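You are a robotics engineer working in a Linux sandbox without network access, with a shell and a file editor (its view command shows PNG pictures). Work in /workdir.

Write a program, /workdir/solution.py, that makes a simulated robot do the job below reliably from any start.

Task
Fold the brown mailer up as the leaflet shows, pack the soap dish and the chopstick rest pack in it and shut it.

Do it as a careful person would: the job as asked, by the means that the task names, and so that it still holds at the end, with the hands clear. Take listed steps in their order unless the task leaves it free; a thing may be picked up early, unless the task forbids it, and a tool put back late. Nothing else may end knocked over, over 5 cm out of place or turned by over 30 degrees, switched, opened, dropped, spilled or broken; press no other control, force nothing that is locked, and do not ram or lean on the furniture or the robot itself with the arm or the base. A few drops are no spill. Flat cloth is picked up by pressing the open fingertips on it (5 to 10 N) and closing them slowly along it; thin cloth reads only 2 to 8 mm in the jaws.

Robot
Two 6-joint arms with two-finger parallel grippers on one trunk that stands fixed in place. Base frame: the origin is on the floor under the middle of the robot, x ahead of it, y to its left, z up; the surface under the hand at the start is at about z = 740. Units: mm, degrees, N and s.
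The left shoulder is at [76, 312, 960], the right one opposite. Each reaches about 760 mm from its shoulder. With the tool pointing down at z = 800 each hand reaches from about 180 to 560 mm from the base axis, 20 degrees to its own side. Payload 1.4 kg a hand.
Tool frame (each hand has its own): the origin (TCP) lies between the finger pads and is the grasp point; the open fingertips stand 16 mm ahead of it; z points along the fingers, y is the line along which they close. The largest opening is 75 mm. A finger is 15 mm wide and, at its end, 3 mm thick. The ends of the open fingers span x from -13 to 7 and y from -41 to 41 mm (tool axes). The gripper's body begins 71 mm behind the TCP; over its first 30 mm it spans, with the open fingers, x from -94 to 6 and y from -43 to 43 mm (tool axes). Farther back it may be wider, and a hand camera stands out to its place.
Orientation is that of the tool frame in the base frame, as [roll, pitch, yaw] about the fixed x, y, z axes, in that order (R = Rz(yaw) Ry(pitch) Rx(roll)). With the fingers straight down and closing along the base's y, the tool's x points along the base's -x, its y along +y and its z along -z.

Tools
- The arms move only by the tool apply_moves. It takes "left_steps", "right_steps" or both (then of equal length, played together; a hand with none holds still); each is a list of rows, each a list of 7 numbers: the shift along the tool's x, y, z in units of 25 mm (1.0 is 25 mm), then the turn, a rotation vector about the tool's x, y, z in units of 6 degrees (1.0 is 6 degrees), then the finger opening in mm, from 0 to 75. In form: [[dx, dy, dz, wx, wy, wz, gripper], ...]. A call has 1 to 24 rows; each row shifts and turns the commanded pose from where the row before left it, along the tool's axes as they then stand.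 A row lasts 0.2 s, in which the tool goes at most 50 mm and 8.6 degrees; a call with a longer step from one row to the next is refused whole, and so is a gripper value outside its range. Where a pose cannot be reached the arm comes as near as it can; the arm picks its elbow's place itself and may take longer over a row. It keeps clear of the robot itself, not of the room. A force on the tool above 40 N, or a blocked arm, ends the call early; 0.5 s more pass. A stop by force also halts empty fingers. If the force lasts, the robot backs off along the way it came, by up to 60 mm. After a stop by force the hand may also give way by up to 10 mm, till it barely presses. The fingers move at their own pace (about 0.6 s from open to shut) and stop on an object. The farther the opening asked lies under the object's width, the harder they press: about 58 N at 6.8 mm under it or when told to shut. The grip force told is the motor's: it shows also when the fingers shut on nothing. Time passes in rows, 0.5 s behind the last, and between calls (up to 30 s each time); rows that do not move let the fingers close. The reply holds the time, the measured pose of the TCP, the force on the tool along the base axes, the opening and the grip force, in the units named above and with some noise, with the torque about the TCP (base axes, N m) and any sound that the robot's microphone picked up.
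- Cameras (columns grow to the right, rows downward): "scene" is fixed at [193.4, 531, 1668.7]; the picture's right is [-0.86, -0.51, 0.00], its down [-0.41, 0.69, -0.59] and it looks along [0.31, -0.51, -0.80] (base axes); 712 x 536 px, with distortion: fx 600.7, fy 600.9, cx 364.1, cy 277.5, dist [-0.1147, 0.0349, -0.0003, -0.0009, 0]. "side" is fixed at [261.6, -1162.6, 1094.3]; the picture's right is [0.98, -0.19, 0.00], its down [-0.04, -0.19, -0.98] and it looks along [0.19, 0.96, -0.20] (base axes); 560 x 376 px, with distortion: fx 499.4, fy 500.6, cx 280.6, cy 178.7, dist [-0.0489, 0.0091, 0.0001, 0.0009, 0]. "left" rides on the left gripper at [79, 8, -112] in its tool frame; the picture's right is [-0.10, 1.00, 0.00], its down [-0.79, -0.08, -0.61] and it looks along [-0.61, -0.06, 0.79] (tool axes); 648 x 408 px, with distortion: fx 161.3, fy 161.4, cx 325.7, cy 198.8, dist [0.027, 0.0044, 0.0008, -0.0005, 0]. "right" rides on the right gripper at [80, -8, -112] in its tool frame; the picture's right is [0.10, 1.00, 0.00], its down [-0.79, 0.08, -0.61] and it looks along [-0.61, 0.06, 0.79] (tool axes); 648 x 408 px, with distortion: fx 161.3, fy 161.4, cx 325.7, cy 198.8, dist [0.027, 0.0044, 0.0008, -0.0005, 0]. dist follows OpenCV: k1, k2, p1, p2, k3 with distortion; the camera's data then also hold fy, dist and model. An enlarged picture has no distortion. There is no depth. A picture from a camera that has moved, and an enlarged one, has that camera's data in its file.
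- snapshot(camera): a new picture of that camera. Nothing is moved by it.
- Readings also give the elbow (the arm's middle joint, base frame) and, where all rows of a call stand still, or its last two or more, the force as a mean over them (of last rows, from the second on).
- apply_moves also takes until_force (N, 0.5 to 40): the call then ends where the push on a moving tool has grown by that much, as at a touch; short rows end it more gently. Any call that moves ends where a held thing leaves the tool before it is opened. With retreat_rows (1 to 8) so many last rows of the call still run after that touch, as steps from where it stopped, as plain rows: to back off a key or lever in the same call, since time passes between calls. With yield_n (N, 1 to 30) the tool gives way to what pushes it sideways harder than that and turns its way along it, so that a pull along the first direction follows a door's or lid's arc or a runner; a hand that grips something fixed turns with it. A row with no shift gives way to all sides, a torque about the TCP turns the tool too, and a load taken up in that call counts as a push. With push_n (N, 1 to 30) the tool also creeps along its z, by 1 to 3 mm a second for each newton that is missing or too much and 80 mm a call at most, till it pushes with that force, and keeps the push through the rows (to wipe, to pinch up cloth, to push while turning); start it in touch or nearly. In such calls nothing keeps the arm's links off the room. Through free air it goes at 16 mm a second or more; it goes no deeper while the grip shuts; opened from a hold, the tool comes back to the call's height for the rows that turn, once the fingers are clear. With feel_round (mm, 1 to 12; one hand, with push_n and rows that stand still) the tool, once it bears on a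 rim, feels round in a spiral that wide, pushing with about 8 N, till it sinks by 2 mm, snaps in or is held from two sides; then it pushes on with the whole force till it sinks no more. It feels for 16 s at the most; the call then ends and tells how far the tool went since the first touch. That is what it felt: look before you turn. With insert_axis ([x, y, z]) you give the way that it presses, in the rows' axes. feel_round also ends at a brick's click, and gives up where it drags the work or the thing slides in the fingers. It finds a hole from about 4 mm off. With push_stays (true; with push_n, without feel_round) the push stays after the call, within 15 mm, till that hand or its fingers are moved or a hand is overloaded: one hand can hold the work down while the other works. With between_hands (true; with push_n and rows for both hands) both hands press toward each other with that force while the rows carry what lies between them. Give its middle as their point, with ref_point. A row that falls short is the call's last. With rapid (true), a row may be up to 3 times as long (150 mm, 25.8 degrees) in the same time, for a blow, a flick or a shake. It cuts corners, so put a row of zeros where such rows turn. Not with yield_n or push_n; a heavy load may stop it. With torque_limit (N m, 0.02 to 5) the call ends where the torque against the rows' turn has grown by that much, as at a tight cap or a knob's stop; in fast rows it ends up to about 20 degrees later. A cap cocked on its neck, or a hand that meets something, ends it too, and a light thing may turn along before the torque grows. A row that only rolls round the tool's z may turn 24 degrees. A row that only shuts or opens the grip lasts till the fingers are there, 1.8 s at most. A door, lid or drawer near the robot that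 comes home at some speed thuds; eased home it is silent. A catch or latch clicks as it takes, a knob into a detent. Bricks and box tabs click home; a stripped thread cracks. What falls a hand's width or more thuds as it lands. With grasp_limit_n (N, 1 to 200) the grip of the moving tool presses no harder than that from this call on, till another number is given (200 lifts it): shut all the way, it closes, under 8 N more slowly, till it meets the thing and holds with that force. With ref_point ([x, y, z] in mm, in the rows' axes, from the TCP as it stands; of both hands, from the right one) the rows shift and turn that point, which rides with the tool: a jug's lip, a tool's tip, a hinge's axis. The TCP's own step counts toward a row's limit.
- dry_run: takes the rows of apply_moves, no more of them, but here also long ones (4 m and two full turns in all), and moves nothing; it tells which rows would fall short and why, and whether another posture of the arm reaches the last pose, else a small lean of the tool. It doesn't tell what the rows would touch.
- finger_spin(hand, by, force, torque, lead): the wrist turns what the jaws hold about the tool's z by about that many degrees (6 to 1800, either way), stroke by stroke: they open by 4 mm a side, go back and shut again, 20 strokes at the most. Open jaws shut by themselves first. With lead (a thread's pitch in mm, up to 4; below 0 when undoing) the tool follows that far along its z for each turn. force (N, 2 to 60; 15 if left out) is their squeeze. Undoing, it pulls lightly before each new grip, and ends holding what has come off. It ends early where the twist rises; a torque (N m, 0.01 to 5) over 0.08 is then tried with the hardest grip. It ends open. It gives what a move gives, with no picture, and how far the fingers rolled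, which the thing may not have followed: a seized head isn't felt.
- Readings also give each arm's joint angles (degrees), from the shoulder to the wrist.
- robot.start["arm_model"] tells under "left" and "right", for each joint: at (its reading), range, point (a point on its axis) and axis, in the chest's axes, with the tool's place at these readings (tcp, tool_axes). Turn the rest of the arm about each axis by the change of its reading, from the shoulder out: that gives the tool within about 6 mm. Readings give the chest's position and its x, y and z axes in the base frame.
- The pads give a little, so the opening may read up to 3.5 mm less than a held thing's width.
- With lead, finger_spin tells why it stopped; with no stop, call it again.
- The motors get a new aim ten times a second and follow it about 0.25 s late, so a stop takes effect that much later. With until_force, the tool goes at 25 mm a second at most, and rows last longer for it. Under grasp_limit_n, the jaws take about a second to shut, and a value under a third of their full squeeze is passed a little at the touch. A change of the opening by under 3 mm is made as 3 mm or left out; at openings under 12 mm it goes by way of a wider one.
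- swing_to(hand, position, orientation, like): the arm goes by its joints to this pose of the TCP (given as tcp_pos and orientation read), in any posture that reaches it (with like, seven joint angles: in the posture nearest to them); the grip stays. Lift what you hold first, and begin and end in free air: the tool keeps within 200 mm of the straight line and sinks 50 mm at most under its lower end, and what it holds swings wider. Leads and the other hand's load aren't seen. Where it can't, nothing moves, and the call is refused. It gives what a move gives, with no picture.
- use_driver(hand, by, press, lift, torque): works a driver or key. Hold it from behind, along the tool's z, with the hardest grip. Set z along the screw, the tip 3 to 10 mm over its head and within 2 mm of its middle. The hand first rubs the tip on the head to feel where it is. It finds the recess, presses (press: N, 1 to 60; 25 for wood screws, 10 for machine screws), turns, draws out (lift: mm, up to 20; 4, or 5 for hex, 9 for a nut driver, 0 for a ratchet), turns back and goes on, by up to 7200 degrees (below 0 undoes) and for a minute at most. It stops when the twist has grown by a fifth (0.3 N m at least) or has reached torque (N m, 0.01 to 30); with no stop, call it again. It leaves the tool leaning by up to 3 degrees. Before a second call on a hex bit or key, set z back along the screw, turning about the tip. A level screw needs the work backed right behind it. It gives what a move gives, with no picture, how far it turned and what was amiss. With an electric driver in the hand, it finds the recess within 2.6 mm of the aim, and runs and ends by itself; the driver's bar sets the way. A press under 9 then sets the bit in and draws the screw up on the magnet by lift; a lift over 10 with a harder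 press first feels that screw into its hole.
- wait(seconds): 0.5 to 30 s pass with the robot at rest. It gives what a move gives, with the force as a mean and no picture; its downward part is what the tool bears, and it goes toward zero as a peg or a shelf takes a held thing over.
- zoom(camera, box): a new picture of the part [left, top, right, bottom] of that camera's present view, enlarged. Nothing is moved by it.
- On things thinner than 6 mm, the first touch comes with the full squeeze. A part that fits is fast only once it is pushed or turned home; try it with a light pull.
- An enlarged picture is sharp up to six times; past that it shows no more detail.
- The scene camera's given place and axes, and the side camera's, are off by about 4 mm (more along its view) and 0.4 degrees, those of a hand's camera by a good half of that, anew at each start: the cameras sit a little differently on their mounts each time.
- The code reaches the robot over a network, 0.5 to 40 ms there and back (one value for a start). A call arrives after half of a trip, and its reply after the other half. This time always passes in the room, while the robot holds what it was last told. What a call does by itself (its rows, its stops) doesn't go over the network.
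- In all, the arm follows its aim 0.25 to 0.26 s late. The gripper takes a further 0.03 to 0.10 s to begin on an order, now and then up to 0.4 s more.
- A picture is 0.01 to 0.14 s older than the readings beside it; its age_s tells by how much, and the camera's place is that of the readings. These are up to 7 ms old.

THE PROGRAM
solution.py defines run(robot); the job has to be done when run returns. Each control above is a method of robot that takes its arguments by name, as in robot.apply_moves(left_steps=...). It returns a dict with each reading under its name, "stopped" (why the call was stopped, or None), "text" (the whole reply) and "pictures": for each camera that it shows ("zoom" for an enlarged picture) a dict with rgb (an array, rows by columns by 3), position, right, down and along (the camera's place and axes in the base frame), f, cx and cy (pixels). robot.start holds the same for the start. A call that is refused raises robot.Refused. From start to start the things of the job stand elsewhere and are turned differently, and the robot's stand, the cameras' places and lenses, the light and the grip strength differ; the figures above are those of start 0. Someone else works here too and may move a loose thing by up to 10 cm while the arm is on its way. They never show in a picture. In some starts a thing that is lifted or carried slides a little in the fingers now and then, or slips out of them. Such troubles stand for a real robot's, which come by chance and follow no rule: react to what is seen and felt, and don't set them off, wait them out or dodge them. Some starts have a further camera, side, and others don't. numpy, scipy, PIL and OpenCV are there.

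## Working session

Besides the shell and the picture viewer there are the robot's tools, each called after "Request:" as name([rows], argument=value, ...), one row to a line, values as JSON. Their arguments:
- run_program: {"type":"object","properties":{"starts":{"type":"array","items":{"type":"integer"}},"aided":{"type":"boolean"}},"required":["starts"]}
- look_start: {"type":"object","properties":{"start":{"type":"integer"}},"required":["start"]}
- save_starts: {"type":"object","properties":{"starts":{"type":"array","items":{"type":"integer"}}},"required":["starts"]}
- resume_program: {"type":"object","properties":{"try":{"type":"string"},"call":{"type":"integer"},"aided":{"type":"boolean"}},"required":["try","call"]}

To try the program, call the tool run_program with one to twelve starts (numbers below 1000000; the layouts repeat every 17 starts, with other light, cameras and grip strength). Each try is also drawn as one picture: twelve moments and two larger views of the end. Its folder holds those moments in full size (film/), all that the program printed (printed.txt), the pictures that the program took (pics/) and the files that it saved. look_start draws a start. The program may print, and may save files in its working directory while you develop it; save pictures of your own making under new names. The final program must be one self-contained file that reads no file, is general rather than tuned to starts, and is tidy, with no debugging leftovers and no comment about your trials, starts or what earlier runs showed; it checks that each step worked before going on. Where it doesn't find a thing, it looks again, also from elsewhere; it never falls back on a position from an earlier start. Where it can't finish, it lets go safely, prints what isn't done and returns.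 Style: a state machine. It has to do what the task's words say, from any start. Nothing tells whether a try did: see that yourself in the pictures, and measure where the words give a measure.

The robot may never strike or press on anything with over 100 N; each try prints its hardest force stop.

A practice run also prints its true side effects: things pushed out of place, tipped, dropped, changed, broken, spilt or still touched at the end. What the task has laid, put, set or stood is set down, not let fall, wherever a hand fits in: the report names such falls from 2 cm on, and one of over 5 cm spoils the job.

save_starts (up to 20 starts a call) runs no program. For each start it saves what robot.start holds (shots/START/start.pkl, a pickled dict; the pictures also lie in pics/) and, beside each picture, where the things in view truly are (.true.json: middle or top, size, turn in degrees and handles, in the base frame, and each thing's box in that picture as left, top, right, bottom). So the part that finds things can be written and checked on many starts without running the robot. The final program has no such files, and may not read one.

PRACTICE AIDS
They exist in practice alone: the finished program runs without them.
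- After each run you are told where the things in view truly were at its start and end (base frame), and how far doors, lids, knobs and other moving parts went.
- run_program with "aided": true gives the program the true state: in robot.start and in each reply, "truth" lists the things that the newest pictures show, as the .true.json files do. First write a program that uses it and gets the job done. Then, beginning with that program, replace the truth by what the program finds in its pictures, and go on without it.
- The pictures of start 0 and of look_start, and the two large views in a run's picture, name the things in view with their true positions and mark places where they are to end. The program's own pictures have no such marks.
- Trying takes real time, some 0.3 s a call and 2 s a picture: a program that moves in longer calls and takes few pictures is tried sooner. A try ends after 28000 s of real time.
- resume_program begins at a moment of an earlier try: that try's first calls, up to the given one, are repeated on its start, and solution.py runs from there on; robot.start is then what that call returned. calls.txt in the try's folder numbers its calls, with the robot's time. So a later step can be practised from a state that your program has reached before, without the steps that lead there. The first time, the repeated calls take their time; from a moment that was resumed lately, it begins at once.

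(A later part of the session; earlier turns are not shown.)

```bash
cd /workdir && sed -n 105,215p src/job.py
```

```text
        def lean_on(arm, angle, force, tilt):
            crease = creases[arm]
            return Aim(frame(rot(crease.axis, tilt) @ axes[arm], crease.at(angle, 46, 4) + 2.5 * crease.out), 0,
                       -force * (Z + 0.18 * crease.out), pace=8)

        front, back, along = self.front_arm, self.lid_arm, -33 * np.sign(self.mailer.pose[0, 0])
        paths = self.approach(plan)
        creases = {front: Crease(self.mailer, "front", along), back: Crease(self.mailer, "back", -along)}
        lifting = self.easiest(back, lift, creases[back])
        axes = {front: paths[front][-6].pose[:3, :3], back: lifting[-1].pose[:3, :3]}
        self.rig.move({back: paths[back], front: paths[front][:2]})
        self.rig.settle(front)
        self.rig.move({front: [*paths[front][2:-5], lean_on(front, 140, 11, -20), *[lean_on(front, 156, 17, -20)] * 3]})
        self.rig.move({front: [Aim(front.tip, force=-16 * Z)]})
        self.rig.move({back: paths[back][1::-1]})
        self.rig.move({back: back.route(lifting[0].pose, 0, 60) + lifting[1:2]})
        self.rig.settle(back)
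        self.rig.move({back: lifting[2:]})
        self.rig.robot.wait(seconds=10)
        self.rig.move({back: [lean_on(back, 160, 19, -20)]})
        self.rig.move({front: [lean_on(front, 160, 14, 10)] * 10})
        self.rig.move({front: [lean_on(front, 160, 14, -20)]})
        for arm in (back, front):
            away = frame(rot(creases[arm].axis, -20) @ axes[arm], creases[arm].at(30, 110))
            self.rig.move({arm: [*(lean_on(arm, a, (a - 90) / 8, -20) for a in (150, 130, 110, 90)), Aim(away, pace=15)]})
        ears = [name for name in CREASES if "ear" in name]
        self.look(dict(front=90, back=90, lid=-23, **dict.fromkeys(ears, -25)),
                  front=10, back=10, lid=6, tuck=8, **dict.fromkeys(ears, 12))
        return "place_box"

    def place_box(self):
        """Bring the mailer within easy reach, with its front to the robot, so that each hand has one side of it."""
        self.carry(frame(rot(Z, -90), (416 if self.sides else 408, 0, TABLE)))
        return "lift_sides" if self.sides else "pack" if len(self.packed) < len(ITEMS) else "fold_wings"

    @property
    def sides(self):
        """The sides that are still to be folded, in their order; for each its tag, the hand on that side and the other hand."""
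        return [("R", self.right, self.left), ("L", self.left, self.right)][self.locked:]

    def side_edge(self, tag):
        return self.mailer.point("inner" + tag, 223.3 if tag == "R" else -223.3, 0)

    def pin_beside(self, holder, tag, force=11):
        return self.pin(holder, "outer" + tag, 128, -4, 22, force, (20,))

    def lift_sides(self):
        """Lever the edges of the side walls off the table."""
        for tag, arm, other in self.sides:
            if self.side_edge(tag)[2] < TABLE + 9 and self.mailer.angles["outer" + tag] < 25:
                self.park(other)
                self.lever(arm, "inner" + tag, 65, -2, 42, (26,))
                return "lift_sides"
        return "fold_ears"

    def fold_ears(self):
        """Push each ear in until it nearly touches its wall, so that it stays square."""
        def sweep(side, _, way):
            def aim(angle, load):
                R = side.hand(np.interp(angle, (70, 150), (-46, -60)),
                              np.interp(angle, (30, 110), (-4, 8) if wall == "front" else (12, 30)), way)
                point = ear.at(max(angle, 0), 41, np.interp(angle, (0, 60), (14, 5))) + 53 * (ear.ray(min(angle, 0)) - ear.out)
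                return Aim(frame(R, point), 0, 2 * load * ear.ray(angle + 90), pace=12)

            ear, rest = Crease(self.mailer, name, 76 if wall == "back" else -76), self.mailer.angles[name]
            first, last = Aim(shifted(aim(rest, 0).pose, -18 * ear.ray(max(rest, 0) + 90))), aim(65, 0)
            return [Aim(shifted(first.pose, 45 * side.out + 25 * Z), 0), first, *(aim(a, 1) for a in np.linspace(rest + 10, 165, 12)),
                    *[aim(165, 1)] * 20, aim(130, 0.5), aim(95, 0), last, Aim(shifted(last.pose, 60 * side.out + 25 * Z))]

        for (tag, pusher, holder), wall in itertools.product(self.sides[::-1], ("back", "front")):
            name = f"{wall}_ear{tag}"
            if self.mailer.angles[name] < 80 and self.mailer.angles["outer" + tag] < 25:
                self.hold_and_push(holder, pusher, lambda: (
                    self.pin_beside(holder, tag), self.easiest(pusher, sweep, Crease(self.mailer, "outer" + tag), (0,))))
                self.look({name: 93, wall: 83}, **{name: 20, wall: 5})
                return "fold_ears"
        return "square_walls"

    def square_walls(self):
        """Push the front and back walls upright again, so that their ears lie low enough for the side walls."""
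        def push(side, lean, way):
            crease = Crease(self.mailer, wall, 83 if tag == "R" else -83)
            first, last = (frame(side.hand(-63, lean, way), crease.at(a, 33, 7)) for a in (self.mailer.angles[wall] - 28, 94))
            clear = Aim(shifted(first, 65 * side.out + 20 * Z), 0)
            return [clear, Aim(first), *[Aim(last, force=-4 * crease.out, pace=8)] * 6, Aim(first), clear]

        tag, pusher, holder = self.sides[0]
        for wall in ("front", "back") * 2:
            if self.mailer.angles[wall] < 86.5 and self.mailer.angles["outer" + tag] < 25:
                self.hold_and_push(holder, pusher, lambda: (
                    self.pin_beside(holder, tag, 20), self.easiest(pusher, push, Crease(self.mailer, "outer" + tag), (12, 5))))
                self.look({wall: 89}, **{wall: 4})
        return "raise_side"

    def look_at_side(self, *outcomes):
        """Look at the side wall; each outcome tells the angles that its foot and its knee may have."""
        tag = self.sides[0][0]
        self.look(*({"outer" + tag: outer, "inner" + tag: knee / 2} for outer, knee in outcomes), front=4, back=4,
                  **{"outer" + tag: 7, "inner" + tag: 7, "front_ear" + tag: 5, "back_ear" + tag: 5})

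    def raise_side(self):
        """Fold the side wall up against the ears, and bend its knee."""
        tag, pusher, holder = self.sides[0]
        outer, knee = self.mailer.angles["outer" + tag], self.mailer.knee(tag)
        if outer < 25:
            self.hold_and_push(holder, pusher, lambda: (
                self.pin_beside(holder, tag), self.scoop(pusher, "outer" + tag, -4, self.side_edge(tag), 100, 400, (15,))))
            self.look_at_side((42, knee), (outer, knee))
        elif knee < 45 and outer < 75:
            self.hold_and_push(holder, pusher, lambda: (self.pin_beside(holder, tag), self.roll(pusher, tag, False)))
            self.look_at_side((48, 62), (outer, knee))
```

```bash
cd /workdir && cat src/work.py
```

```text
FULL = 200.0                      # the grip limit that means none
CENTRE = frame(None, (0, 60, 0))  # the middle of the flat blank
DEPTH = ndimage.distance_transform_edt(RASTER > 0) / 2


class Crease:
    """A place on a crease, with the directions in which its panel lies flat (out) and rises (up)."""

    def __init__(self, mailer, name, along=0.0):
        parent, point, axis, _ = PANELS[name]
        T = mailer.frames()[NAMES.index(parent)]
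        self.point = apply(T, vec(*point, CARD / 2 + 0.5) + along * np.abs(axis))
        self.axis, self.up = T[:3, :3] @ axis, T[:3, 2]
        self.out = np.cross(self.up, self.axis)

    def ray(self, angle):
        return cos(angle) * self.out + sin(angle) * self.up

    def at(self, angle, radius, behind=0.0):
        """A point of the panel at this fold, or behind its outer face."""
        return self.point + radius * self.ray(angle) - behind * self.ray(angle + 90)

    def hand(self, tilt, lean, way):
        """Tool axes with the jaws across the crease, tilted toward the parent panel and leaning along the crease."""
        ahead = way * self.axis
        level = np.column_stack([ahead, np.cross(self.up, ahead), self.up])
        return rot(self.axis, tilt) @ level @ attitude(0, lean)


class Worker:
    """The skills that the job is made of."""

    def __init__(self, robot):
        self.rig = Rig(robot)
        self.left, self.right = self.arms = [self.rig.arms[hand] for hand in HANDS]
        self.mailer = None
        self.edge = self.far = None
        self.fast = {}         # the creases that are locked, with their angles
        self.carrier = None    # the arm that holds an item

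    def look(self, *outcomes, **unsure):
        """Bring the mailer's model and the hands' places up to date; tells how far its corners have moved.

        Each outcome names the angles that some creases may have now; the one that fits the pictures best is kept.
        """
        before, free = self.mailer, [arm for arm in self.arms if not arm.aim.force.any()]
        for arm in free:
            arm.correct()
        for attempt in range(3):
            guesses = [before.copy(**{**angles, **self.fast}) for angles in outcomes or [{}]]
            if attempt:
                guesses = [relocate(self.rig.view("scene"), guess) for guess in guesses]
            if attempt == 2:
                unsure = {**dict.fromkeys(FOLDS, 20), **unsure}
            corners = np.vstack([hull for guess in guesses for hull in guess.hulls()])
            views = [self.rig.view(name, corners) for name in self.rig.fixed] + [self.rig.view(hand) for hand in HANDS]
            trials = [(guess, unsure) for guess in guesses] + [(before.copy(**self.fast), {})] * bool(unsure)
            found = max((track(copy.deepcopy(views), *trial, self.fast) for trial in trials), key=lambda fit: fit.support)
            found = mend(views, found, self.fast)
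            if found.quality > 0.5:
                self.mailer = found
                for arm in free:
                    arm.correct(found.offsets[arm.hand][:3])
                self.left.obstacles = self.right.obstacles = facing_points(found.frames(), GRID_PANEL, GRID, views[0].pivot)[0]
                return np.linalg.norm(found.hulls()[0] - before.hulls()[0], axis=1).max()
        raise Trouble("the mailer is not to be seen as expected")

    def park(self, *arms):
        places = {arm: frame(attitude(arm.side * 35, 15), (300, -arm.side * 400, TABLE + 190)) for arm in arms}
        away = {arm: arm.route(place, None, 110) for arm, place in places.items()
                if np.linalg.norm(place - arm.aim.pose) > 8}
        if away:
            self.rig.move(away)

    def approach(self, plan, height=90):
        """Bring the hands to the start of a plan, and plan anew while the mailer is found moved."""
        for _ in range(4):
            paths = plan()
            self.rig.move({arm: arm.route(path[0].pose, path[0].grip, height) for arm, path in paths.items()}, FULL)
            if self.look() < 10:
                return plan()
        raise Trouble("the mailer does not stay in place")

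    def easiest(self, arm, path, crease, leans=(0, 10, 20)):
        """The path at a crease with the first lean that leaves the joints enough room, or else the most."""
        return max((path(crease, lean, way) for lean in leans for way in (1, -1)),
                   key=lambda aims: min(arm.room([aim.pose for aim in aims]), 12))

    def let_go(self):
        """Set down what is carried, open the jaws and take both hands away from the work."""
        paths = {}
        for arm in self.arms:
            pose = arm.aim.pose
            if arm is self.carrier and arm.width > 30:
                pose = frame(pose[:3, :3], (*pose[:2, 3], TABLE + 8))
                self.rig.move({arm: [Aim(pose, 0, pace=8)]})
            back = max((shifted(pose, -d * pose[:3, 2]) for d in (60, 40, 20, 0)), key=lambda T: min(arm.room([T]), 1))
            paths[arm] = [*[Aim(pose, min(arm.width + 20, 75) * (arm.width > 1))] * 3, Aim(back, pace=15)]
        self.carrier = None
        self.rig.move(paths, FULL)
        self.rig.settle(*self.arms)
        self.park(*self.arms)

    def hover(self, arm, point):
        """Bring a hand's camera as nearly over a point as the arm allows, with the fingertips at the point's height."""
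        poses = [frame(R, point - share * (R @ (80, 0, -128)) * (1, 1, 0))
                 for share in (1, 0.6, 0.2, -0.4) for turn in (20, 40, 0, -20) for lean in (0, 10, 20)
                 for R in [attitude(arm.bearing(point)[0] + turn * arm.side, lean)]]
        self.park(*(other for other in self.arms if other is not arm))
        best = max(poses, key=lambda pose: min(arm.room([pose]), clearance(pose, 0, arm.obstacles) / 2, 8))
        self.rig.move({arm: arm.route(best, 0, point[2] - TABLE)})

    def lookouts(self):
        """Yields where the hands stand, and then at each of the further places to look from."""
        yield
        self.park(*self.arms)
        yield
        for spot in (None, (250, 200), (330, 450)):
            for arm in self.arms[::-1]:
                self.hover(arm, vec(spot[0], -arm.side * spot[1], TABLE + 190) if spot else self.mailer.pose[:3, 3] + 130 * Z)
                yield

    def locate(self, name):
        """The pose of an item."""
        for _ in self.lookouts():
            pose = find_item([self.rig.view(camera) for camera in ("scene", *HANDS)], name, self.mailer, self.edge, self.far)
            if pose is not None:
                return pose
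        raise Trouble(f"the {name} is not to be seen")

    def nudge(self, arm, top):
        """Drag an item that lies awkwardly toward the middle of the arm's reach, under a fingertip on its top."""
        way = unit((vec(400, -400 * arm.side, 0) - top) * (1, 1, 0))
        start = max((frame(attitude(arm.bearing(top)[0], lean), top) for lean in (0, 10, 20, 30, 40, 50, -10, -20, -30)),
                    key=lambda pose: min(arm.room([pose, shifted(pose, 100 * way)]), 8))
        end, force = shifted(start, 100 * way), 2.5 * way - 5 * Z
        self.rig.move({arm: arm.route(shifted(start, 25 * Z), 0, 90)}, FULL)
        self.rig.settle(arm)
        self.rig.move({arm: [Aim(start, force=-5 * Z, pace=8), Aim(end, force=force, pace=12), Aim(end), Aim(shifted(end, 70 * Z))]})

    def transfer(self, name, ways):
        """Carry an item. ways(arm, item) lists the choices, each as a cost and the fingertips' poses from taking to putting."""
        def plan(item):
            options = []
            for arm in self.arms:
                for cost, poses in ways(arm, item):
                    room = arm.room([*poses, shifted(poses[0], 50 * Z)])
                    options.append((20 * min(room, 8) + 0.05 * (room - arm.bearing(item[:3, 3])[1]) - cost, arm, poses))
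            return max(options, key=lambda option: option[0])[1:]

        before = np.inf
        for _ in range(6):
            item = self.locate(name)
            arm, poses = plan(item)
            self.park(*(other for other in self.arms if other is not arm))
            if arm.room(poses[:2]) < 4 or abs(poses[0][2, 1]) > sin(8):
                self.nudge(arm, item[:3, 3] + (ITEMS[name][0][2] - 3) * Z)
            elif np.linalg.norm(item[:3, 3] - before) < 20:
                break
            else:
                self.rig.move({arm: arm.route(shifted(poses[0], 50 * Z), 75, 90)}, FULL)
                before = item[:3, 3]
            self.look()
        else:
            raise Trouble(f"the {name} cannot be reached")
        take, *between, above, put = poses
        self.rig.move({arm: arm.route(shifted(take, 22 * Z), 75, poses[1][2, 3] - TABLE)})
        self.rig.settle(arm)
        self.rig.move({arm: [Aim(take, 75, pace=8)]})
        self.rig.move({arm: [Aim(take, 0)] * 6}, 10)
        self.carrier = arm
        self.rig.move({arm: [Aim(shifted(take, 15 * Z), pace=8), *(Aim(pose, pace=20) for pose in (*between, above))]})
        self.rig.settle(arm)
        if abs(arm.width - ITEMS[name][0][1]) > 8:
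            raise Trouble(f"the {name} is not in the hand")
        self.rig.move({arm: [Aim(frame(put[:3, :3], (*above[:2, 3], put[2, 3] + 25)), pace=12),
                             *[Aim(shifted(put, 10 * Z), pace=6)] * 2, Aim(put, force=-1.5 * Z, pace=4)]})
        self.carrier = None
        self.rig.move({arm: [*[Aim(put, arm.width + 10)] * 3, Aim(above, pace=15)]})
        return arm

    def slide(self, goal):
        """One stroke that drags the flat blank toward a pose, under a fingertip of each hand."""
        def stroke(arm, poses, turn):
            def path(lean):
                first, *rest = (frame(attitude(heading, lean), point) for point in points)
                return [Aim(shifted(first, 40 * Z), 0), Aim(first, pace=10), Aim(first, force=-5 * Z),
                        *(Aim(pose, force=3.5 * unit(step) - 5 * Z) for pose, step in zip(rest, np.diff(points, axis=0))),
                        Aim(rest[-1]), Aim(shifted(rest[-1], 60 * Z))]

            toward = poses[0][:3, :3].T @ rot(Z, -turn / 2) @ (-arm.side * Y)
            spots = [radius * toward + Z * (CARD + 1) for radius in range(160, 40, -5)]
            spots = [p for p in spots if DEPTH[tuple(((apply(CENTRE, p)[:2] - RASTER_ORIGIN) * 2).astype(int)[::-1])] > 14]
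            points = max(([apply(T, spot) for T in poses] for spot in spots), key=lambda line: min(225, *(p[0] for p in line)))
            heading, distance = max(map(arm.bearing, points), key=lambda bearing: bearing[1])
            return max(map(path, (np.clip((distance - 440) / 4, 10, 35), 20, 10, 0, -10, -20)),
                       key=lambda aims: min(arm.room([aim.pose for aim in aims]), 10))

        def plan():
            start = self.mailer.pose @ CENTRE
            shift = 1.3 * ((goal @ CENTRE)[:3, 3] - start[:3, 3]) * (1, 1, 0)
            shift *= min(1.0, 130 / np.linalg.norm(shift))
            outline = apply(inv(start), np.vstack(self.mailer.hulls()))
            for share in (1, 0.6, 0.3, 0):
                turn = share * np.clip(1.25 * wrap(yaw_of(goal) - self.mailer.yaw), -55, 55)
                poses = [frame(rot(Z, s * turn) @ start[:3, :3], start[:3, 3] + s * shift) for s in np.linspace(0, 1, 13)]
                reach = [apply(T, outline)[:, 0].max() for T in poses]
                if max(reach) <= max(self.far - 15, reach[0]):
                    break
            strokes = ({arm: stroke(arm, poses[:count], turn) for arm in self.arms} for count in (13, 10, 7, 4))
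            return max(strokes, key=lambda paths: min(3, *(arm.room([aim.pose for aim in paths[arm]]) for arm in paths)))

        self.rig.move(self.approach(plan, 60))
        self.mailer.pose = find_blank([self.rig.view(camera) for camera in ("scene", *HANDS)]).pose
        self.look()

    def lever(self, arm, name, length, along, tilt, leans=(0, 10, 20)):
        """Raise a panel a step: one finger pins its parent while the other lifts its edge as the hand tilts."""
        double = name.startswith("inner")
        rest = min(self.mailer.angles[name] * (1 + double), 48.0)
        pin, bite = 69 + 2 * double - length * cos(rest), length * sin(rest)
        press, squeeze, tilt = (22, 13, 42 if double else 28) if bite < 5 else (20, 11, tilt)
        moment = 190 if name in ("front", "tuck") else 110
        tilts = np.linspace(0, tilt, math.ceil(tilt / 5) + 1)[1:]
        lifts = np.minimum(1.0, (bite + pin * sin(tilts)) / length)
        widths = pin * cos(tilts) + length * np.sqrt(1 - lifts ** 2)
        shut = lifts[-1] > 0.7
        last = pin * cos(tilt) + 3 if shut else widths[-1]

        def path(crease, lean, way):
            foot = crease.point - pin * crease.out + (2 + 5 * sin(lean)) * Z

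            def aim(tilt, width, grip, force, moment=0.0, share=1.0):
                T = pad_at(crease.hand(tilt, lean, way), foot + 3 * Z * sin(max(tilt, 0)), width, crease.out)
                push = -force * Z - min(moment / 6, 8) * crease.out
                return Aim(T, grip, push, share * np.cross(foot - T[:3, 3], push) + moment * crease.axis, 4)

            down = aim(-2.2, 75, 75, 0)
            leave = frame(crease.hand(0, lean, way), crease.point + 10 * crease.out + 40 * Z)
            return [Aim(shifted(down.pose, Z * (bite + 25)), 75), Aim(shifted(down.pose, 5 * Z), pace=10),
                    down, aim(-2.2, 75, 75, press, 0, 0.7), *[aim(-2.2, 69 + 2 * double, 59, press, 0, 0.7)] * 4,
                    *(aim(t, w, max(w - 12 - min(2 * t, pin), pin * cos(t) + 3), press, moment * min(t / 14, 1 + t / 100))
                      for t, w in zip(tilts, widths)),
                    *(aim(tilt, w, max(w - 12 - pin, last), press, 1.5 * moment) for w in np.linspace(widths[-1], last, 8 * shut)),
                    *[aim(tilt, last, last - (12 + pin) * (not shut), press, 1.3 * moment)] * 2,
                    *(aim(tilt, w, w, 0.7 * press) for w in np.linspace(last, 75, 5)[1:]),
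                    aim(tilt, 75, 75, 0), Aim(leave), Aim(shifted(leave, 45 * Z))]

        def plan():
            return {arm: self.easiest(arm, path, Crease(self.mailer, "top" + name[-1] if double else name, along), leans)}

        aims = self.approach(plan)[arm]
        self.rig.move({arm: aims[:2]})
        self.rig.settle(arm)
        reached = tilt + (90 if shut else math.degrees(math.asin(lifts[-1])))
        self.rig.move({arm: aims[2:]}, squeeze)
        self.look({name: 0.55 * (reached / (1 + double) - 11)}, **{name: (8 + 0.15 * reached) / (1 + double)})

    def pin(self, arm, name, behind, along, tilt, force, leans=(0, 10, 20)):
        """A path on which closed fingers press the floor down, this far behind one of its creases."""
        def path(crease, lean, way):
            height = 1 + 3 * sin(abs(tilt)) + 5 * sin(lean)
            spot = frame(crease.hand(tilt, lean, way), crease.point - behind * crease.out + height * Z)
            return [Aim(shifted(spot, 30 * Z), 0), Aim(spot, pace=10), Aim(spot, force=-force * Z)]

        return self.easiest(arm, path, Crease(self.mailer, name, along), leans)

    def scoop(self, arm, name, along, edge, angle, moment, leans=(0, 10, 20)):
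        """A path on which one finger slips under a raised edge and folds the crease up to this angle."""
        def path(crease, lean, way):
            def aim(a, inset, load, height=0.0):
                R = crease.hand(np.interp(a, (80, 145), (-58, -35)), lean, way)
                point = crease.at(a, length - inset, np.interp(a, (0, 15, 120), (0, 1.5, 2))) + height * Z
                force = load * moment * np.interp(a, (0, 20, 145), (0, 0.5, 1)) / (length - inset) * crease.ray(a + 90)
                return Aim(pad_at(R, point, 22, Z), 22, force, pace=10)

            reach, gap = (edge - crease.point) @ crease.out, edge[2] - TABLE
            length, rest = math.hypot(reach, gap), atan2(gap, reach)
            low = np.clip(gap / 2 - 2, 2, 4) + 5 * sin(lean)
            first, last = aim(0, -12, 0, low), aim(0.45 * angle - 10, -15, 0)
            return [Aim(shifted(first.pose, 30 * Z), 22), first, aim(0, length - reach + min(gap - 3, 12), 0, low),
                    *(aim(a, 14, 1) for a in np.linspace(rest + 700 / length, angle, 16)), *[aim(angle, 14, 1)] * 2,
                    *(aim(s * angle, 14, 2 * s - 1) for s in (0.85, 0.7, 0.5)), last, Aim(shifted(last.pose, 30 * (Z + crease.out)))]

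        return self.easiest(arm, path, Crease(self.mailer, name, along), leans)

    def hold_and_push(self, holder, pusher, plan, finish=None):
        """Play a plan in which one hand holds the mailer down while the other follows its path."""
        paths = self.approach(lambda: dict(zip((holder, pusher), plan())))
        self.rig.move({holder: paths[holder], pusher: paths[pusher][:2]})
        self.rig.settle(pusher)
        self.rig.move({pusher: paths[pusher][2:]})
        if finish:
            finish()
        self.rig.move({holder: [paths[holder][1]] * 3 + paths[holder][:1]})

    def carry(self, goal):
        """Move the mailer over the table to a pose, held by its front wall."""
        def plan():
            crease, options = Crease(self.mailer, "front"), []
            angle = min(self.mailer.angles["front"] + 8, 90)
            before = [arm for arm in self.arms if apply(inv(self.mailer.pose) @ arm.kin.chest, arm.kin.base)[1] < -150]
            for arm, along, lean, way, share in itertools.product(before or self.arms, (30, -30), (0, 15), (1, -1), (1, 0.7, 0.4)):
                hold = frame(crease.hand(angle - 90, lean, way), crease.at(angle - 4, 38) + along * crease.axis)
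                poses = [blend(self.mailer.pose, goal, s) @ inv(self.mailer.pose) @ hold for s in np.linspace(0, share, 7)]
                poses = [shifted(hold, -50 * hold[:3, 2]), *poses, shifted(poses[-1], -50 * poses[-1][:3, 2])]
                room = arm.room(poses)
                options.append((10 * min(room, 8) + 30 * share + 0.1 * (room - lean), arm, poses))
            _, arm, poses = max(options, key=lambda option: option[0])
            self.park(*(other for other in self.arms if other is not arm))
            return {arm: [Aim(poses[0], 30), Aim(poses[1], pace=12), *[Aim(poses[1], 0)] * 4,
                          *(Aim(T, pace=15) for T in poses[2:-1]), *[Aim(poses[-2], 30)] * 3, Aim(poses[-1])]}

        for _ in range(4):
            miss = inv(goal) @ self.mailer.pose
            if np.linalg.norm(miss[:2, 3]) < 13 and abs(yaw_of(miss)) < 5:
                return
            paths = self.approach(plan, 110)
            (aims,) = paths.values()
            self.rig.move(paths)
            self.mailer.pose = aims[-2].pose @ inv(aims[1].pose) @ self.mailer.pose
            self.look(front=5)
        raise Trouble("the mailer could not be brought to its place")
```

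```bash
cd /workdir && cat src/rig.py
```

```text
TIP = frame(None, (0, 0, 16))
DOWN = np.diag([-1.0, 1.0, -1.0])
GIVE = np.degrees(1 / vec(80, 80, 80, 20, 20, 20))    # degrees that each joint yields to one N m
DRAG = vec(0.15, 0.45, 0.5, 0.3, 0.15, 0.25)          # degrees that each joint trails by friction
MIDDLE = vec(30, 40, 100, 50, 90, 0)                  # the joints' readings in the middle of the work
PLATE = ((-120, 160), (-430, 430), (785, 845))        # the extent of the robot's base plate

# Balls round the hand's camera, the wrist and the fingers' roots, from the fingertips.
BULGES = vec((86, 0, -136, 18), (-44, 0, -182, 45), (-90, 58, -82, 8), (-90, -58, -82, 8))


class Trouble(Exception):
    """A step did not work."""


class Aim:
    """A pose for the fingertips, with the opening and the force and torque (N mm) that they are to exert there."""

    def __init__(self, pose, grip=None, force=(0, 0, 0), torque=(0, 0, 0), pace=30.0):
        self.pose, self.grip, self.pace = pose, grip, pace
        self.force, self.torque = np.array(force, float), np.array(torque, float)


def attitude(heading, lean=0.0, roll=0.0, sway=0.0):
    """Tool axes: fingers down, rolled about themselves, tips leaning ahead (and swayed left), then headed."""
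    return rot(Z, heading) @ rot(X, sway) @ rot(Y, -lean) @ rot(Z, roll) @ DOWN


def pad_at(R, point, width, facing):
    """The fingertips' pose that puts the end of one pad, the one that faces this way, at the point."""
    return frame(R, point + np.sign(R[:, 1] @ facing) * R[:, 1] * width / 2)


def rod(a, b, radius):
    along = unit(b - a)
    across = unit(np.cross(along, X if abs(along[0]) < 0.8 else Y))
    return np.array([end + rot(along, turn) @ across * radius for end in (a, b) for turn in range(0, 360, 45)])


def clearance(pose, width, points):
    """Roughly how far the nearest of these points lies outside a hand."""
    x, y, z = apply(inv(pose), points).T
    depths, half = (0, 16, 58, 78, 112, 113), width / 2
    body = np.max([z, -260 - z, x - 7, -x - np.interp(-z, depths, (6, 13, 46, 94, 94, 77)),
                   np.abs(y) - np.interp(-z, depths, (half + 3, half + 7, half + 21, max(half + 27, 45), 45, 33))], 0)
    camera = np.linalg.norm([x - x.clip(0, 86), y, z + 136], axis=0) - 20
    return np.minimum(body, camera).min(initial=99)


class Arm:
    """One arm: its readings, its calibration, and the rows that take its fingertips along a path."""

    def __init__(self, start, hand):
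        self.hand = hand
        self.kin = Kinematics(start, hand)
        self.side = self.kin.side
        self.bias, self.gain, self.mount, self.footing = np.zeros((4, 6))
        self.stand, self.foot, self.limits = np.eye(4), apply(self.kin.chest, self.kin.base), self.kin.range
        self.obstacles = np.zeros((0, 3))
        self.read(start)
        self.rest()
        self.camera = inv(self.reading) @ View(start["pictures"][hand]).pose

    def read(self, reply):
        R = Rotation.from_euler("xyz", reply[self.hand + "_orientation"], degrees=True).as_matrix()
        self.reading = self.stand @ frame(R, reply[self.hand + "_tcp_pos"])
        self.q = self.kin.solve(self.reading)[0]
        self.force = np.array(reply[self.hand + "_ft_force"], float)
        self.width = float(np.clip(reply[self.hand + "_grip_width"], 0, 75))

    def rest(self):
        """Take the measured pose as the commanded one, as the robot does after a stop."""
        self.command, self.q_aim, self.trim = self.reading.copy(), self.q.copy(), np.zeros(6)
        self.aim = Aim(self.tip, self.width)

    def correct(self, shift=(0, 0, 0)):
        """Take the arm to stand where the calibration found it, and further off by this shift."""
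        stand = shifted(twist(self.foot, self.footing), shift)
        change, self.stand, self.kin.range = stand @ inv(self.stand), stand, self.limits + self.bias[:, None]
        self.kin.chest, self.reading, self.command, self.aim.pose = change @ [self.kin.chest, self.reading, self.command, self.aim.pose]

    def error(self, q):
        """How far the joints truly are from their readings."""
        return self.bias + self.gain * (q - MIDDLE) / 100

    def eye(self, q):
        """The true pose of the hand's camera at these readings."""
        return self.kin.chain(q + self.error(q))[0] @ twist(self.camera[:3, 3], self.mount) @ self.camera

    @property
    def tool(self):
        return self.kin.chain(self.q + self.error(self.q))[0]

    @property
    def tip(self):
        return self.tool @ TIP

    def room(self, poses):
        """Degrees left to the nearest joint limit, or to the robot's base plate, in the worst of these fingertip poses."""
        poses = np.array(poses)
        x, _, z, _ = np.moveaxis(poses @ np.c_[BULGES[:, :3], np.ones(len(BULGES))].T, 1, 0)
        gaps = np.hypot(np.maximum(x - PLATE[0][1], 0), np.maximum(z - PLATE[2][1], 0)) - BULGES[:, 3]
        return float(min(self.kin.solve(poses @ inv(TIP))[1].min(), (gaps.min() - 15) / 3))

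    def bearing(self, point):
        """Heading and distance of a point from the arm's base."""
        x, y, _ = point - apply(self.kin.chest, self.kin.base)
        return atan2(y, x), math.hypot(x, y)

    def hulls(self):
        """Convex bodies that enclose the arm."""
        tool, points, axes = self.kin.chain(self.q + self.error(self.q))
        links = [rod(points[1], points[2], 50), rod(points[2], points[3], 62), rod(points[3], points[5], 45),
                 rod(points[4] + 55 * axes[4], points[4] - 55 * axes[4], 38)]
        return [apply(tool, hull) for hull in hand_hulls(self.width)] + links

    def row(self, aim):
        """The row that leads to this aim, allowing for the joints' friction and softness."""
        q = self.kin.solve(aim.pose @ inv(TIP))[0]
        q = q - self.error(q)
        step = q - self.q_aim
        self.trim += (DRAG * np.sign(step) - self.trim) * (1 - np.exp(-np.abs(step) / 0.3))
        _, points, axes = self.kin.chain(q)
        torque = np.einsum("ni,ni->n", np.cross(aim.pose[:3, 3] - points, aim.force) + aim.torque, axes) / 1000
        command = self.kin.chain(q + self.trim + GIVE * torque)[0]
        change = inv(self.command) @ command
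        excess = max(np.linalg.norm(change[:3, 3]) / 49, np.linalg.norm(rotvec(change[:3, :3])) / 8.5, 1.0)
        command = blend(self.command, command, 1 / excess)
        change = inv(self.command) @ command
        self.command, self.q_aim, self.aim = command, q, aim
        return [float(x) for x in (*change[:3, 3] / 25, *rotvec(change[:3, :3]) / 6, np.clip(aim.grip, 0, 75))]

    def spread(self, aims):
        """Fill in the aims so that each is one row from the last."""
        out, last = [], self.aim
        for aim in aims:
            grip = last.grip if aim.grip is None else aim.grip
            push = np.linalg.norm(aim.force - last.force)
            turn = np.linalg.norm(rotvec(last.pose[:3, :3].T @ aim.pose[:3, :3]))
            count = max(1, math.ceil(max(np.linalg.norm(aim.pose[:3, 3] - last.pose[:3, 3]) / aim.pace,
                                         (turn + push) / 6.0, push / 3.0) - 1e-6))
            out += [Aim(blend(last.pose, aim.pose, s), grip, last.force + s * (aim.force - last.force),
                        last.torque + s * (aim.torque - last.torque)) for s in np.arange(1, count + 1) / count]
            last = out[-1]
        return out

    def route(self, goal, grip=None, height=0.0):
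        """Aims that lead to the goal over the obstacles, at no less than this height, turning the way that the joints allow."""
        best, width = (-np.inf, None), max(self.aim.grip, grip or 0)
        for level in TABLE + height + np.arange(0, 181, 30):
            ends = [shifted(T, max(0.0, level - T[2, 3]) * Z) for T in (self.aim.pose, goal)]
            a, b = self.kin.solve(np.array(ends) @ inv(TIP))[0]
            count = math.ceil(max(np.abs(b - a).max() / 11, np.linalg.norm(ends[1][:3, 3] - ends[0][:3, 3]) / 40, 1))
            poses = []
            for s in np.arange(1, count) / count:
                swung = self.kin.chain(a + s * (b - a))[0] @ TIP
                straight = frame(swung[:3, :3], blend(*ends, s)[:3, 3])
                poses.append(straight if self.room([straight]) > 3 else swung)
            poses = [ends[0], *poses, ends[1]]
            room = self.room(poses[int(level <= self.aim.pose[2, 3]):])
            score = min(*(clearance(T, width, self.obstacles) for T in poses), 12) + 100 * min(room, 1)
            best = max(best, (score, poses), key=lambda option: option[0])
            if score == 112:
                break
        return [Aim(best[1][0]), *(Aim(T, grip, pace=40) for T in best[1][1:]), Aim(goal, grip)]


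class Rig:
    """The robot with both arms and its cameras."""

    def __init__(self, robot):
        self.robot = robot
        self.arms = {hand: Arm(robot.start, hand) for hand in HANDS}
        self.fixed = {name: View(picture) for name, picture in robot.start["pictures"].items() if name not in HANDS}
        self.calibrated = False
        self.heard = ""

    def send(self, rows, squeeze):
        """Play rows. If the call ends early because the jaws lose touch with what they held, tells in which row."""
        options = {"grasp_limit_n": squeeze} if squeeze else {}
        reply = self.robot.apply_moves(**{hand + "_steps": steps for hand, steps in rows.items()}, **options)
        for arm in self.arms.values():
            arm.read(reply)
            if "now the measured one" in reply["text"]:
                arm.rest()
        self.heard += reply["text"]
        let_go = re.search(r"row (\d+).*left the tool", reply["stopped"] or "")
        if let_go:
            return int(let_go[1])
        if reply["stopped"] or "out of reach" in reply["text"]:
            raise Trouble(reply["stopped"] or "a pose was out of reach")
        return None

    def move(self, paths, squeeze=None):
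        """Play a list of aims for each of the given arms, together; squeeze limits the grip force from now on."""
        paths = {arm: arm.spread(aims) for arm, aims in paths.items()}
        for arm, path in paths.items():
            if arm.room([aim.pose for aim in path]) < min(0.0, arm.room([arm.aim.pose]) - 1):
                raise Trouble(f"the {arm.hand} hand cannot reach {np.round(path[-1].pose[:3, 3])}")
        standing = {arm: [arm.aim] for arm in self.arms.values()}
        done, count = 0, max(map(len, paths.values()))
        while done < count:
            rows = range(done, min(done + 24, count))
            cut = self.send({arm.hand: [arm.row(path[min(i, len(path) - 1)]) for i in rows] for arm, path in paths.items()}, squeeze)
            done += cut or len(rows)
            if cut:
                paths, count = {**standing, **paths}, max(count, done + 1)

    def settle(self, *arms):
        """In free air, nudge the joints until the readings are at the aim."""
        for _ in range(3):
            rows = {}
            for arm in arms:
                miss, aim = np.linalg.norm(arm.tip[:3, 3] - arm.aim.pose[:3, 3]), arm.aim
                if miss > 14:
                    arm.rest()
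                elif miss > 1.2:
                    arm.trim += 0.6 * np.clip(arm.q_aim - arm.q, -1, 1)
                if miss > 1.2:
                    rows[arm.hand] = [arm.row(aim)]
            if not rows:
                break
            self.send(rows, None)

    def land(self, arm, pose, across):
        """Set the fingertips down on a narrow top, again and again until they meet its middle; returns the aim that does it."""
        aim = pose
        for _ in range(5):
            self.move({arm: [*[Aim(shifted(aim, 10 * Z))] * 2, Aim(aim, force=-6 * Z, pace=4)]})
            miss = (pose - arm.tip)[:3, 3] @ across
            if abs(miss) < 1.5:
                break
            aim = shifted(aim, 0.8 * miss * across)
        return arm.aim.pose

    def view(self, camera, around=None):
        """A new picture, enlarged around some points if given, with its pose corrected and the arms marked in it."""
        if around is None:
            view = View(self.robot.snapshot(camera=camera)["pictures"][camera])
        else:
            whole = self.fixed[camera]
            px = whole.project(around)
            half = whole.size * np.clip((np.ptp(px, axis=0) / whole.size).max() / 2 + 0.03, 0.12, 0.5)
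            middle = np.clip((px.min(0) + px.max(0)) / 2, half, whole.size - half)
            box = [int(x) for x in (*(middle - half), *(middle + half))]
            view = View(self.robot.zoom(camera=camera, box=box)["pictures"]["zoom"])
        view.name = camera
        if camera in HANDS:
            arm = self.arms[camera]
            view.given, view.pivot = arm.eye(arm.q), arm.tip[:3, 3]
            mm, degrees = (1.2, 0.35) if self.calibrated else (8, 4)
            loaded = 1 + np.linalg.norm(arm.aim.force) / 6
            view.doubt = np.diag(np.repeat([mm * loaded, degrees * loaded], 3) ** 2)
        else:
            view.given = twist(view.pivot, self.fixed[camera].offset) @ view.pose
            if self.calibrated:
                view.doubt = np.diag(np.repeat([0.4, 0.02], 3) ** 2)
        view.pose = view.given.copy()
        cover(view, [vec(*itertools.product(*PLATE))] * (camera not in HANDS), 3)
        for arm in self.arms.values():
            stalk = [rod(apply(arm.tool, (0, 0, -124)), apply(arm.tool, (105, 0, -124)), 18)]
            cover(view, arm.hulls()[:-4] if arm.hand == camera else arm.hulls() + stalk, 3)
        return view

    def calibrate(self, sightings, pose):
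        """Find the joints' and cameras' errors from views of the flat blank, each fitted to the given pose.

        A sighting is a fitted view with the joint readings at its time. Returns the blank's corrected pose.
        """
        def take(x):
            parts = iter(x.reshape(-1, 6))
            for arm in self.arms.values():
                arm.bias, arm.gain, arm.mount, arm.footing = itertools.islice(parts, 4)
                arm.correct()
            for whole in self.fixed.values():
                whole.offset = next(parts)
            return twist(pose[:3, 3], next(parts))

        def misfit(x):
            shift, out = take(x), [x / prior]
            for view, q in sightings:
                if view.name in HANDS:
                    camera, centre, scale = self.arms[view.name].eye(q), view.pivot, (0.5, 0.15)
                else:
                    camera, centre, scale = twist(view.pivot, self.fixed[view.name].offset) @ view.given, pose[:3, 3], (0.3, 0.2)
                gap = shift @ view.pose @ inv(camera)
                out.append(np.r_[apply(gap, centre) - centre, rotvec(gap[:3, :3])] / np.repeat(scale, 3))
            return np.concatenate(out)

        arm_prior = [2.5] * 6 + [0.5] * 6 + [2, 2, 2, 0.25, 0.25, 0.25] + [15, 4, 4, 0.3, 0.3, 0.01]
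        prior = np.array(arm_prior * 2 + [4, 4, 4, 0.4, 0.4, 0.4] * len(self.fixed) + [30, 30, 1, 0.01, 0.01, 10])
        x = np.zeros(len(prior))
        J = np.array([misfit(d) for d in np.eye(len(x)) * 0.01]).T * 100 - 100 * misfit(x)[:, None]
        for _ in range(5):
            x = x - np.linalg.lstsq(J, misfit(x), rcond=None)[0]
        self.calibrated = np.sqrt(np.mean(misfit(x)[len(x):] ** 2)) < 2.5
        shift = take(x * self.calibrated)
        for arm in self.arms.values():
            arm.aim = Aim(arm.kin.chain(arm.q_aim + arm.error(arm.q_aim))[0] @ TIP, arm.aim.grip)
        if not self.calibrated:
            raise Trouble("the views of the blank do not agree")
        return shift @ pose
```

```bash
cd /workdir && cat src/base.py src/model.py; cat final.py mk.py
```

```text
import collections
import contextlib
import copy
import itertools
import math
import re

import cv2
import numpy as np
from scipy import ndimage, optimize
from scipy.spatial.transform import Rotation

HANDS = ("left", "right")
TABLE = 740.0
X, Y, Z = np.eye(3)


def vec(*a):
    return np.array(a, float)


def unit(v):
    v = np.asarray(v, float)
    return v / np.linalg.norm(v)


def rot(axis, deg):
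    return cv2.Rodrigues(unit(axis) * math.radians(deg))[0]


def rotvec(R):
    """Rotation vector of R in degrees."""
    return np.degrees(Rotation.from_matrix(R).as_rotvec())


def from_rotvec(w):
    return cv2.Rodrigues(np.radians(np.asarray(w, float)))[0]


def frame(R=None, p=(0, 0, 0)):
    T = np.eye(4)
    if R is not None:
        T[:3, :3] = R
    T[:3, 3] = p
    return T


def inv(T):
    return frame(T[:3, :3].T, -T[:3, :3].T @ T[:3, 3])


def apply(T, pts):
    return np.asarray(pts, float) @ T[:3, :3].T + T[:3, 3]


def about(point, axis, deg):
    R = rot(axis, deg)
    return frame(R, np.asarray(point, float) - R @ point)


def blend(A, B, s):
    R = A[:3, :3] @ from_rotvec(s * rotvec(A[:3, :3].T @ B[:3, :3]))
    return frame(R, A[:3, 3] + s * (B[:3, 3] - A[:3, 3]))


def wrap(deg):
    return (deg + 180) % 360 - 180


def sin(deg):
    return np.sin(np.radians(deg))


def cos(deg):
    return np.cos(np.radians(deg))


def atan2(y, x):
    return np.degrees(np.arctan2(y, x))


def yaw_of(T):
    return atan2(T[1, 0], T[0, 0])


def shifted(T, d):
    return frame(T[:3, :3], T[:3, 3] + d)


class Kinematics:
    """Forward and inverse kinematics of one arm, from the model that the robot gives."""

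    USED = [0, 1, 3, 4, 5, 6]

    def __init__(self, start, hand):
        model = start["arm_model"][hand]
        self.side = 1 if hand == "right" else -1
        self.chest = frame(Rotation.from_matrix(np.array(start["chest axes"]).T).as_matrix(), start["chest position"])
        self.at, self.range, self.points, self.axes = (np.array(model[key], float)[self.USED]
                                                       for key in ("at", "range", "point", "axis"))
        self.tool = frame(Rotation.from_matrix(np.array(model["tool_axes"]).T).as_matrix(), model["tcp"])
        tool, points, _ = self.chain(vec(0, 0, 90, 90, 90, 0))
        tool, (self.base, self.shoulder, elbow, knuckle, roll, _) = inv(self.chest) @ tool, apply(inv(self.chest), points)
        self.upper, self.fore = np.linalg.norm(elbow - self.shoulder), np.linalg.norm(knuckle - elbow)
        self.crook = atan2(knuckle[2] - elbow[2], knuckle[0] - elbow[0])
        self.link = knuckle[2] - roll[2]
        self.wrist = apply(inv(tool), knuckle - self.link * Z)

    def chain(self, q):
        """The tool's pose, and a point on each joint's axis with that axis."""
        T, points, axes = self.chest, [], []
        for p, a, d in zip(self.points, self.axes, q - self.at):
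            points.append(apply(T, p))
            axes.append(T[:3, :3] @ unit(a))
            T = T @ about(p, a, d)
        return T @ self.tool, np.array(points), np.array(axes)

    def solve(self, T):
        """Joint angles for tool poses, and the degrees left to the nearest limit (below 0: out of reach)."""
        T = inv(self.chest) @ T
        x, z, wrist = T[..., :3, 0], T[..., :3, 2], T[..., :3, :3] @ self.wrist + T[..., :3, 3]
        out = (wrist - self.base) * (1, 1, 0)
        radius = np.linalg.norm(out, axis=-1)
        out = out / radius[..., None]
        pitch = atan2(np.sum(z * out, -1), z[..., 2]) % 360
        swing = -np.degrees(np.arcsin(np.sum(z * np.cross(Z, out), -1).clip(-1, 1)))
        axis = cos(pitch)[..., None] * out - sin(pitch)[..., None] * Z
        roll = atan2(np.sum(np.cross(axis, x) * z, -1), np.sum(axis * x, -1))
        ahead = radius - (self.shoulder - self.base)[0] - self.link * sin(pitch)
        up = wrist[..., 2] - self.shoulder[2] - self.link * cos(pitch)
        stretch = (ahead ** 2 + up ** 2 - self.upper ** 2 - self.fore ** 2) / (2 * self.upper * self.fore)
        bend = np.degrees(np.arccos(stretch.clip(-1, 1)))
        lift = atan2(ahead, up) - atan2(self.fore * sin(bend), self.upper + self.fore * cos(bend))
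        q = np.stack([self.side * atan2(out[..., 1], out[..., 0]), lift, bend + self.crook,
                      pitch - lift - bend - self.crook, 90 + self.side * swing, self.side * roll], -1)
        room = np.minimum(q - self.range[:, 0], self.range[:, 1] - q).min(-1)
        return q, np.minimum(room, (bend - 15) / 2)


# The mailer, in its own frame: x along its length, y toward the lid, z up from the table.
CARD = 2.8
LID = 111.7


def mirrored(points):
    return [(-u, v) for u, v in reversed(points)]


def make_panels():
    """name -> (parent, a point on the crease, the crease's axis, outline on the flat blank)."""
    def both(half):
        return half + mirrored(half)

    notch = [(10.4 * math.sin(a), -117.5 + 10.4 * math.cos(a)) for a in np.radians([15, 52, 90])]
    panels = {
        "floor": (None, (0, 0), X, both([(98.3, -57.5), (98.3, 57.5)])),
        "front": ("floor", (0, -57.5), -X, both(notch + [(95.2, -117.5), (95.2, -57.5)])),
        "back": ("floor", (0, 57.5), X, both([(95.2, 57.5), (95.2, 117.6)])),
        "lid": ("back", (0, 117.6), X, both([(87.4, 117.6), (87.4, 229.6)])),
        "tuck": ("lid", (0, 229.3), X, both([(82.7, 229.6), (82.7, 261.5), (81.0, 270.0), (76.2, 277.1),
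                                             (69.1, 281.8), (60.7, 283.5)])),
    }
    ear = [(95.2, 61.1), (144.6, 61.1), (148.6, 65.0), (148.6, 99.8), (123.9, 113.8), (95.2, 116.0)]
    tab = [(223.3, 19.6), (226.3, 21.6), (226.3, 39.0), (223.3, 41.0)]
    sides = {
        "front_ear": ("front", 95.0, [(u, -v) for u, v in reversed(ear)]),
        "back_ear": ("back", 95.0, ear),
        "outer": ("floor", 98.3, [(98.3, -57.5), (103.5, -59.0), (158.6, -59.0),
                                  (158.6, 59.0), (103.5, 59.0), (98.3, 57.5)]),
        "top": ("outer", 158.3, [(158.6, -55.2), (165.0, -55.0), (165.0, 55.0), (158.6, 55.2)]),
        "inner": ("top", 165.0, [(165.0, -55.0), (223.3, -51.8)] + [(u, -v) for u, v in reversed(tab)] + tab
                  + [(223.3, 51.8), (165.0, 55.0)]),
        "wing": ("lid", 87.0, [(87.4, 120.9), (95.7, 122.3), (104.3, 126.3), (113.0, 133.0), (120.7, 141.6),
                               (129.0, 153.3), (138.3, 167.3), (138.3, 205.2), (87.4, 223.0)]),
    }
    for sign, tag in ((1, "R"), (-1, "L")):
        for name, (parent, u, outline) in sides.items():
            panels[name + tag] = (parent + tag if parent in sides else parent, (sign * u, 0), -sign * Y,
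                                  outline if sign > 0 else mirrored(outline))
    return panels


PANELS = make_panels()
CREASES = [name for name in PANELS if name != "floor"]
FOLDS = [name for name in CREASES if not name.startswith("top")]
SLOTS = [[(a * 89.6, b * 18.3), (a * 89.6, b * 42.3), (a * 94.2, b * 42.3), (a * 94.2, b * 18.3)][::a * b]
         for a in (1, -1) for b in (1, -1)]


def panel_frames(angles):
    """For each panel, the motion that takes it from the flat blank to its folded place."""
    frames = {"floor": np.eye(4)}
    for name in CREASES:
        parent, point, axis, _ = PANELS[name]
        frames[name] = frames[parent] @ about(vec(*point, CARD / 2), axis, angles.get(name, 0.0))
    return frames


GREEN = vec(103, 121, 101)    # the table's colour


def chroma(rgb):
    log = np.log(rgb.astype(np.float32) + 6)
    return np.stack([log[..., 0] - log[..., 1], log[..., 1] - log[..., 2]], -1)


def balanced(rgb):
    """The picture without its colour cast and at the usual brightness, as judged by the table."""
    coarse = cv2.blur(rgb, (4, 4))[::4, ::4]
    tint = chroma(coarse)
    table = coarse[(tint[..., 0] < -0.04) & (tint[..., 1] > 0.04) & (coarse.mean(-1) > 30)]
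    return np.clip(rgb * GREEN / np.median(table, 0), 0, 255).astype(np.uint8) if len(table) > 200 else rgb


class View:
    """A picture with its camera."""

    def __init__(self, picture):
        self.rgb = balanced(np.ascontiguousarray(picture["rgb"], np.uint8))
        axes = np.array([picture["right"], picture["down"], picture["along"]], float).T
        self.pose = frame(Rotation.from_matrix(axes).as_matrix(), picture["position"])
        self.f = vec(picture["f"], picture.get("fy", picture["f"]))
        self.c = vec(picture["cx"], picture["cy"])
        self.dist = np.array(picture.get("dist", np.zeros(5)), float)
        self.size = vec(self.rgb.shape[1], self.rgb.shape[0])
        self.covered = np.zeros(self.rgb.shape[:2], bool)
        self.given, self.pivot, self.offset = self.pose.copy(), self.pose[:3, 3].copy(), np.zeros(6)
        self.doubt = np.diag(vec(4, 4, 4, 0.4, 0.4, 0.4) ** 2)

    def distort(self, n):
        k1, k2, p1, p2, k3 = self.dist
        x, y = n[..., 0], n[..., 1]
        r = x * x + y * y
        g = 1 + r * (k1 + r * (k2 + r * k3))
        return np.stack([x * g + 2 * p1 * x * y + p2 * (r + 2 * x * x),
                         y * g + p1 * (r + 2 * y * y) + 2 * p2 * x * y], -1)

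    def pixels(self, local):
        """Pixels of points given in the camera's own frame."""
        return self.distort(local[..., :2] / np.maximum(local[..., 2:], 1.0)) * self.f + self.c

    def project(self, points):
        return self.pixels(apply(inv(self.pose), points))

    def rays(self, px):
        d = (np.asarray(px, float) - self.c) / self.f
        n = d.copy()
        for _ in range(25):
            n = n + 0.6 * (d - self.distort(n))
        return np.concatenate([n, np.ones_like(n[..., :1])], -1) @ self.pose[:3, :3].T
import re,ast,collections
HEAD='''"""Fold a brown mailer from its flat blank, pack a soap dish and a chopstick rest pack in it, and shut it.

The job is a state machine (class Job) that follows the leaflet: front and back walls, ears, right side wall,
left side wall, then the items, the lid's flaps and the lid. After each step a model of the mailer is fitted
to new pictures, and what it shows decides the next state. Units are mm, degrees and N.
"""
'''
TITLES=dict(model='The mailer and the cameras',fit='Fitting the mailer to pictures',rig='Moving the arms',find='Finding things',work='Skills',job='The state machine')
s=HEAD+open('src/base.py').read()
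for n,t in TITLES.items(): s=s.rstrip('\n')+f'\n\n\n# ---- {t} '.ljust(103,'-')+'\n\n'+open(f'src/{n}.py').read().lstrip('\n')
s=''.join(l for l in s.splitlines(True) if 'FOUND' not in l);s=re.sub(r'\n{4,}','\n\n\n',s)
tree=ast.parse(s);words=collections.Counter(re.findall(r'\w+',re.sub(r'""".*?"""|#[^\n]*','',s,flags=re.S)))
defs={n.name for n in ast.walk(tree) if isinstance(n,(ast.FunctionDef,ast.ClassDef))}|{n.id for n in ast.walk(tree) if isinstance(n,ast.Name) and isinstance(n.ctx,ast.Store)}|{n.attr for n in ast.walk(tree) if isinstance(n,ast.Attribute) and isinstance(n.ctx,ast.Store)}
print('unused:',[d for d in defs if words[d]<2])
for f in ast.walk(tree):
    if isinstance(f,ast.FunctionDef):
        loads={n.id for n in ast.walk(f) if isinstance(n,ast.Name) and isinstance(n.ctx,ast.Load)}
        un=[x for x in {n.id for n in ast.walk(f) if isinstance(n,ast.Name) and isinstance(n.ctx,ast.Store)}|{a.arg for a in f.args.args} if x not in loads and x not in('_','self')]
        if un: print(f.name,un)
open('solution.py','w').write(s);print(s.count('\n'),'lines, longest',max(map(len,s.split('\n'))))
import sys,base64,glob,zlib
s=''.join(open(f'src/{n}.py').read() for n in ('base','model','fit','rig','find','work','job'))+open('exp/dev.py').read()+open(f'exp/{sys.argv[1]}.py').read()
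if len(sys.argv)>2:
    f=glob.glob(f'runs/{sys.argv[2]}*/cp{sys.argv[3]}.pkl')[0]
    s+=f"\nSTATE={base64.b64encode(zlib.compress(open(f,'rb').read()))!r}\nSTATE_N={sys.argv[-1]}\n"
import os;s+=f"FROM,UNTIL={os.environ.get('FROM')!r},{os.environ.get('UNTIL')!r}\n"
s+=f"TRACE={ {k.split(':')[0]:int(k.split(':')[1]) for k in os.environ.get('TRACE','').split(',') if k} }\n"
s+=f"STEPS={os.environ.get('STEPS',90)}\n"
compile(s,'s','exec');open('solution.py','w').write(s)
```

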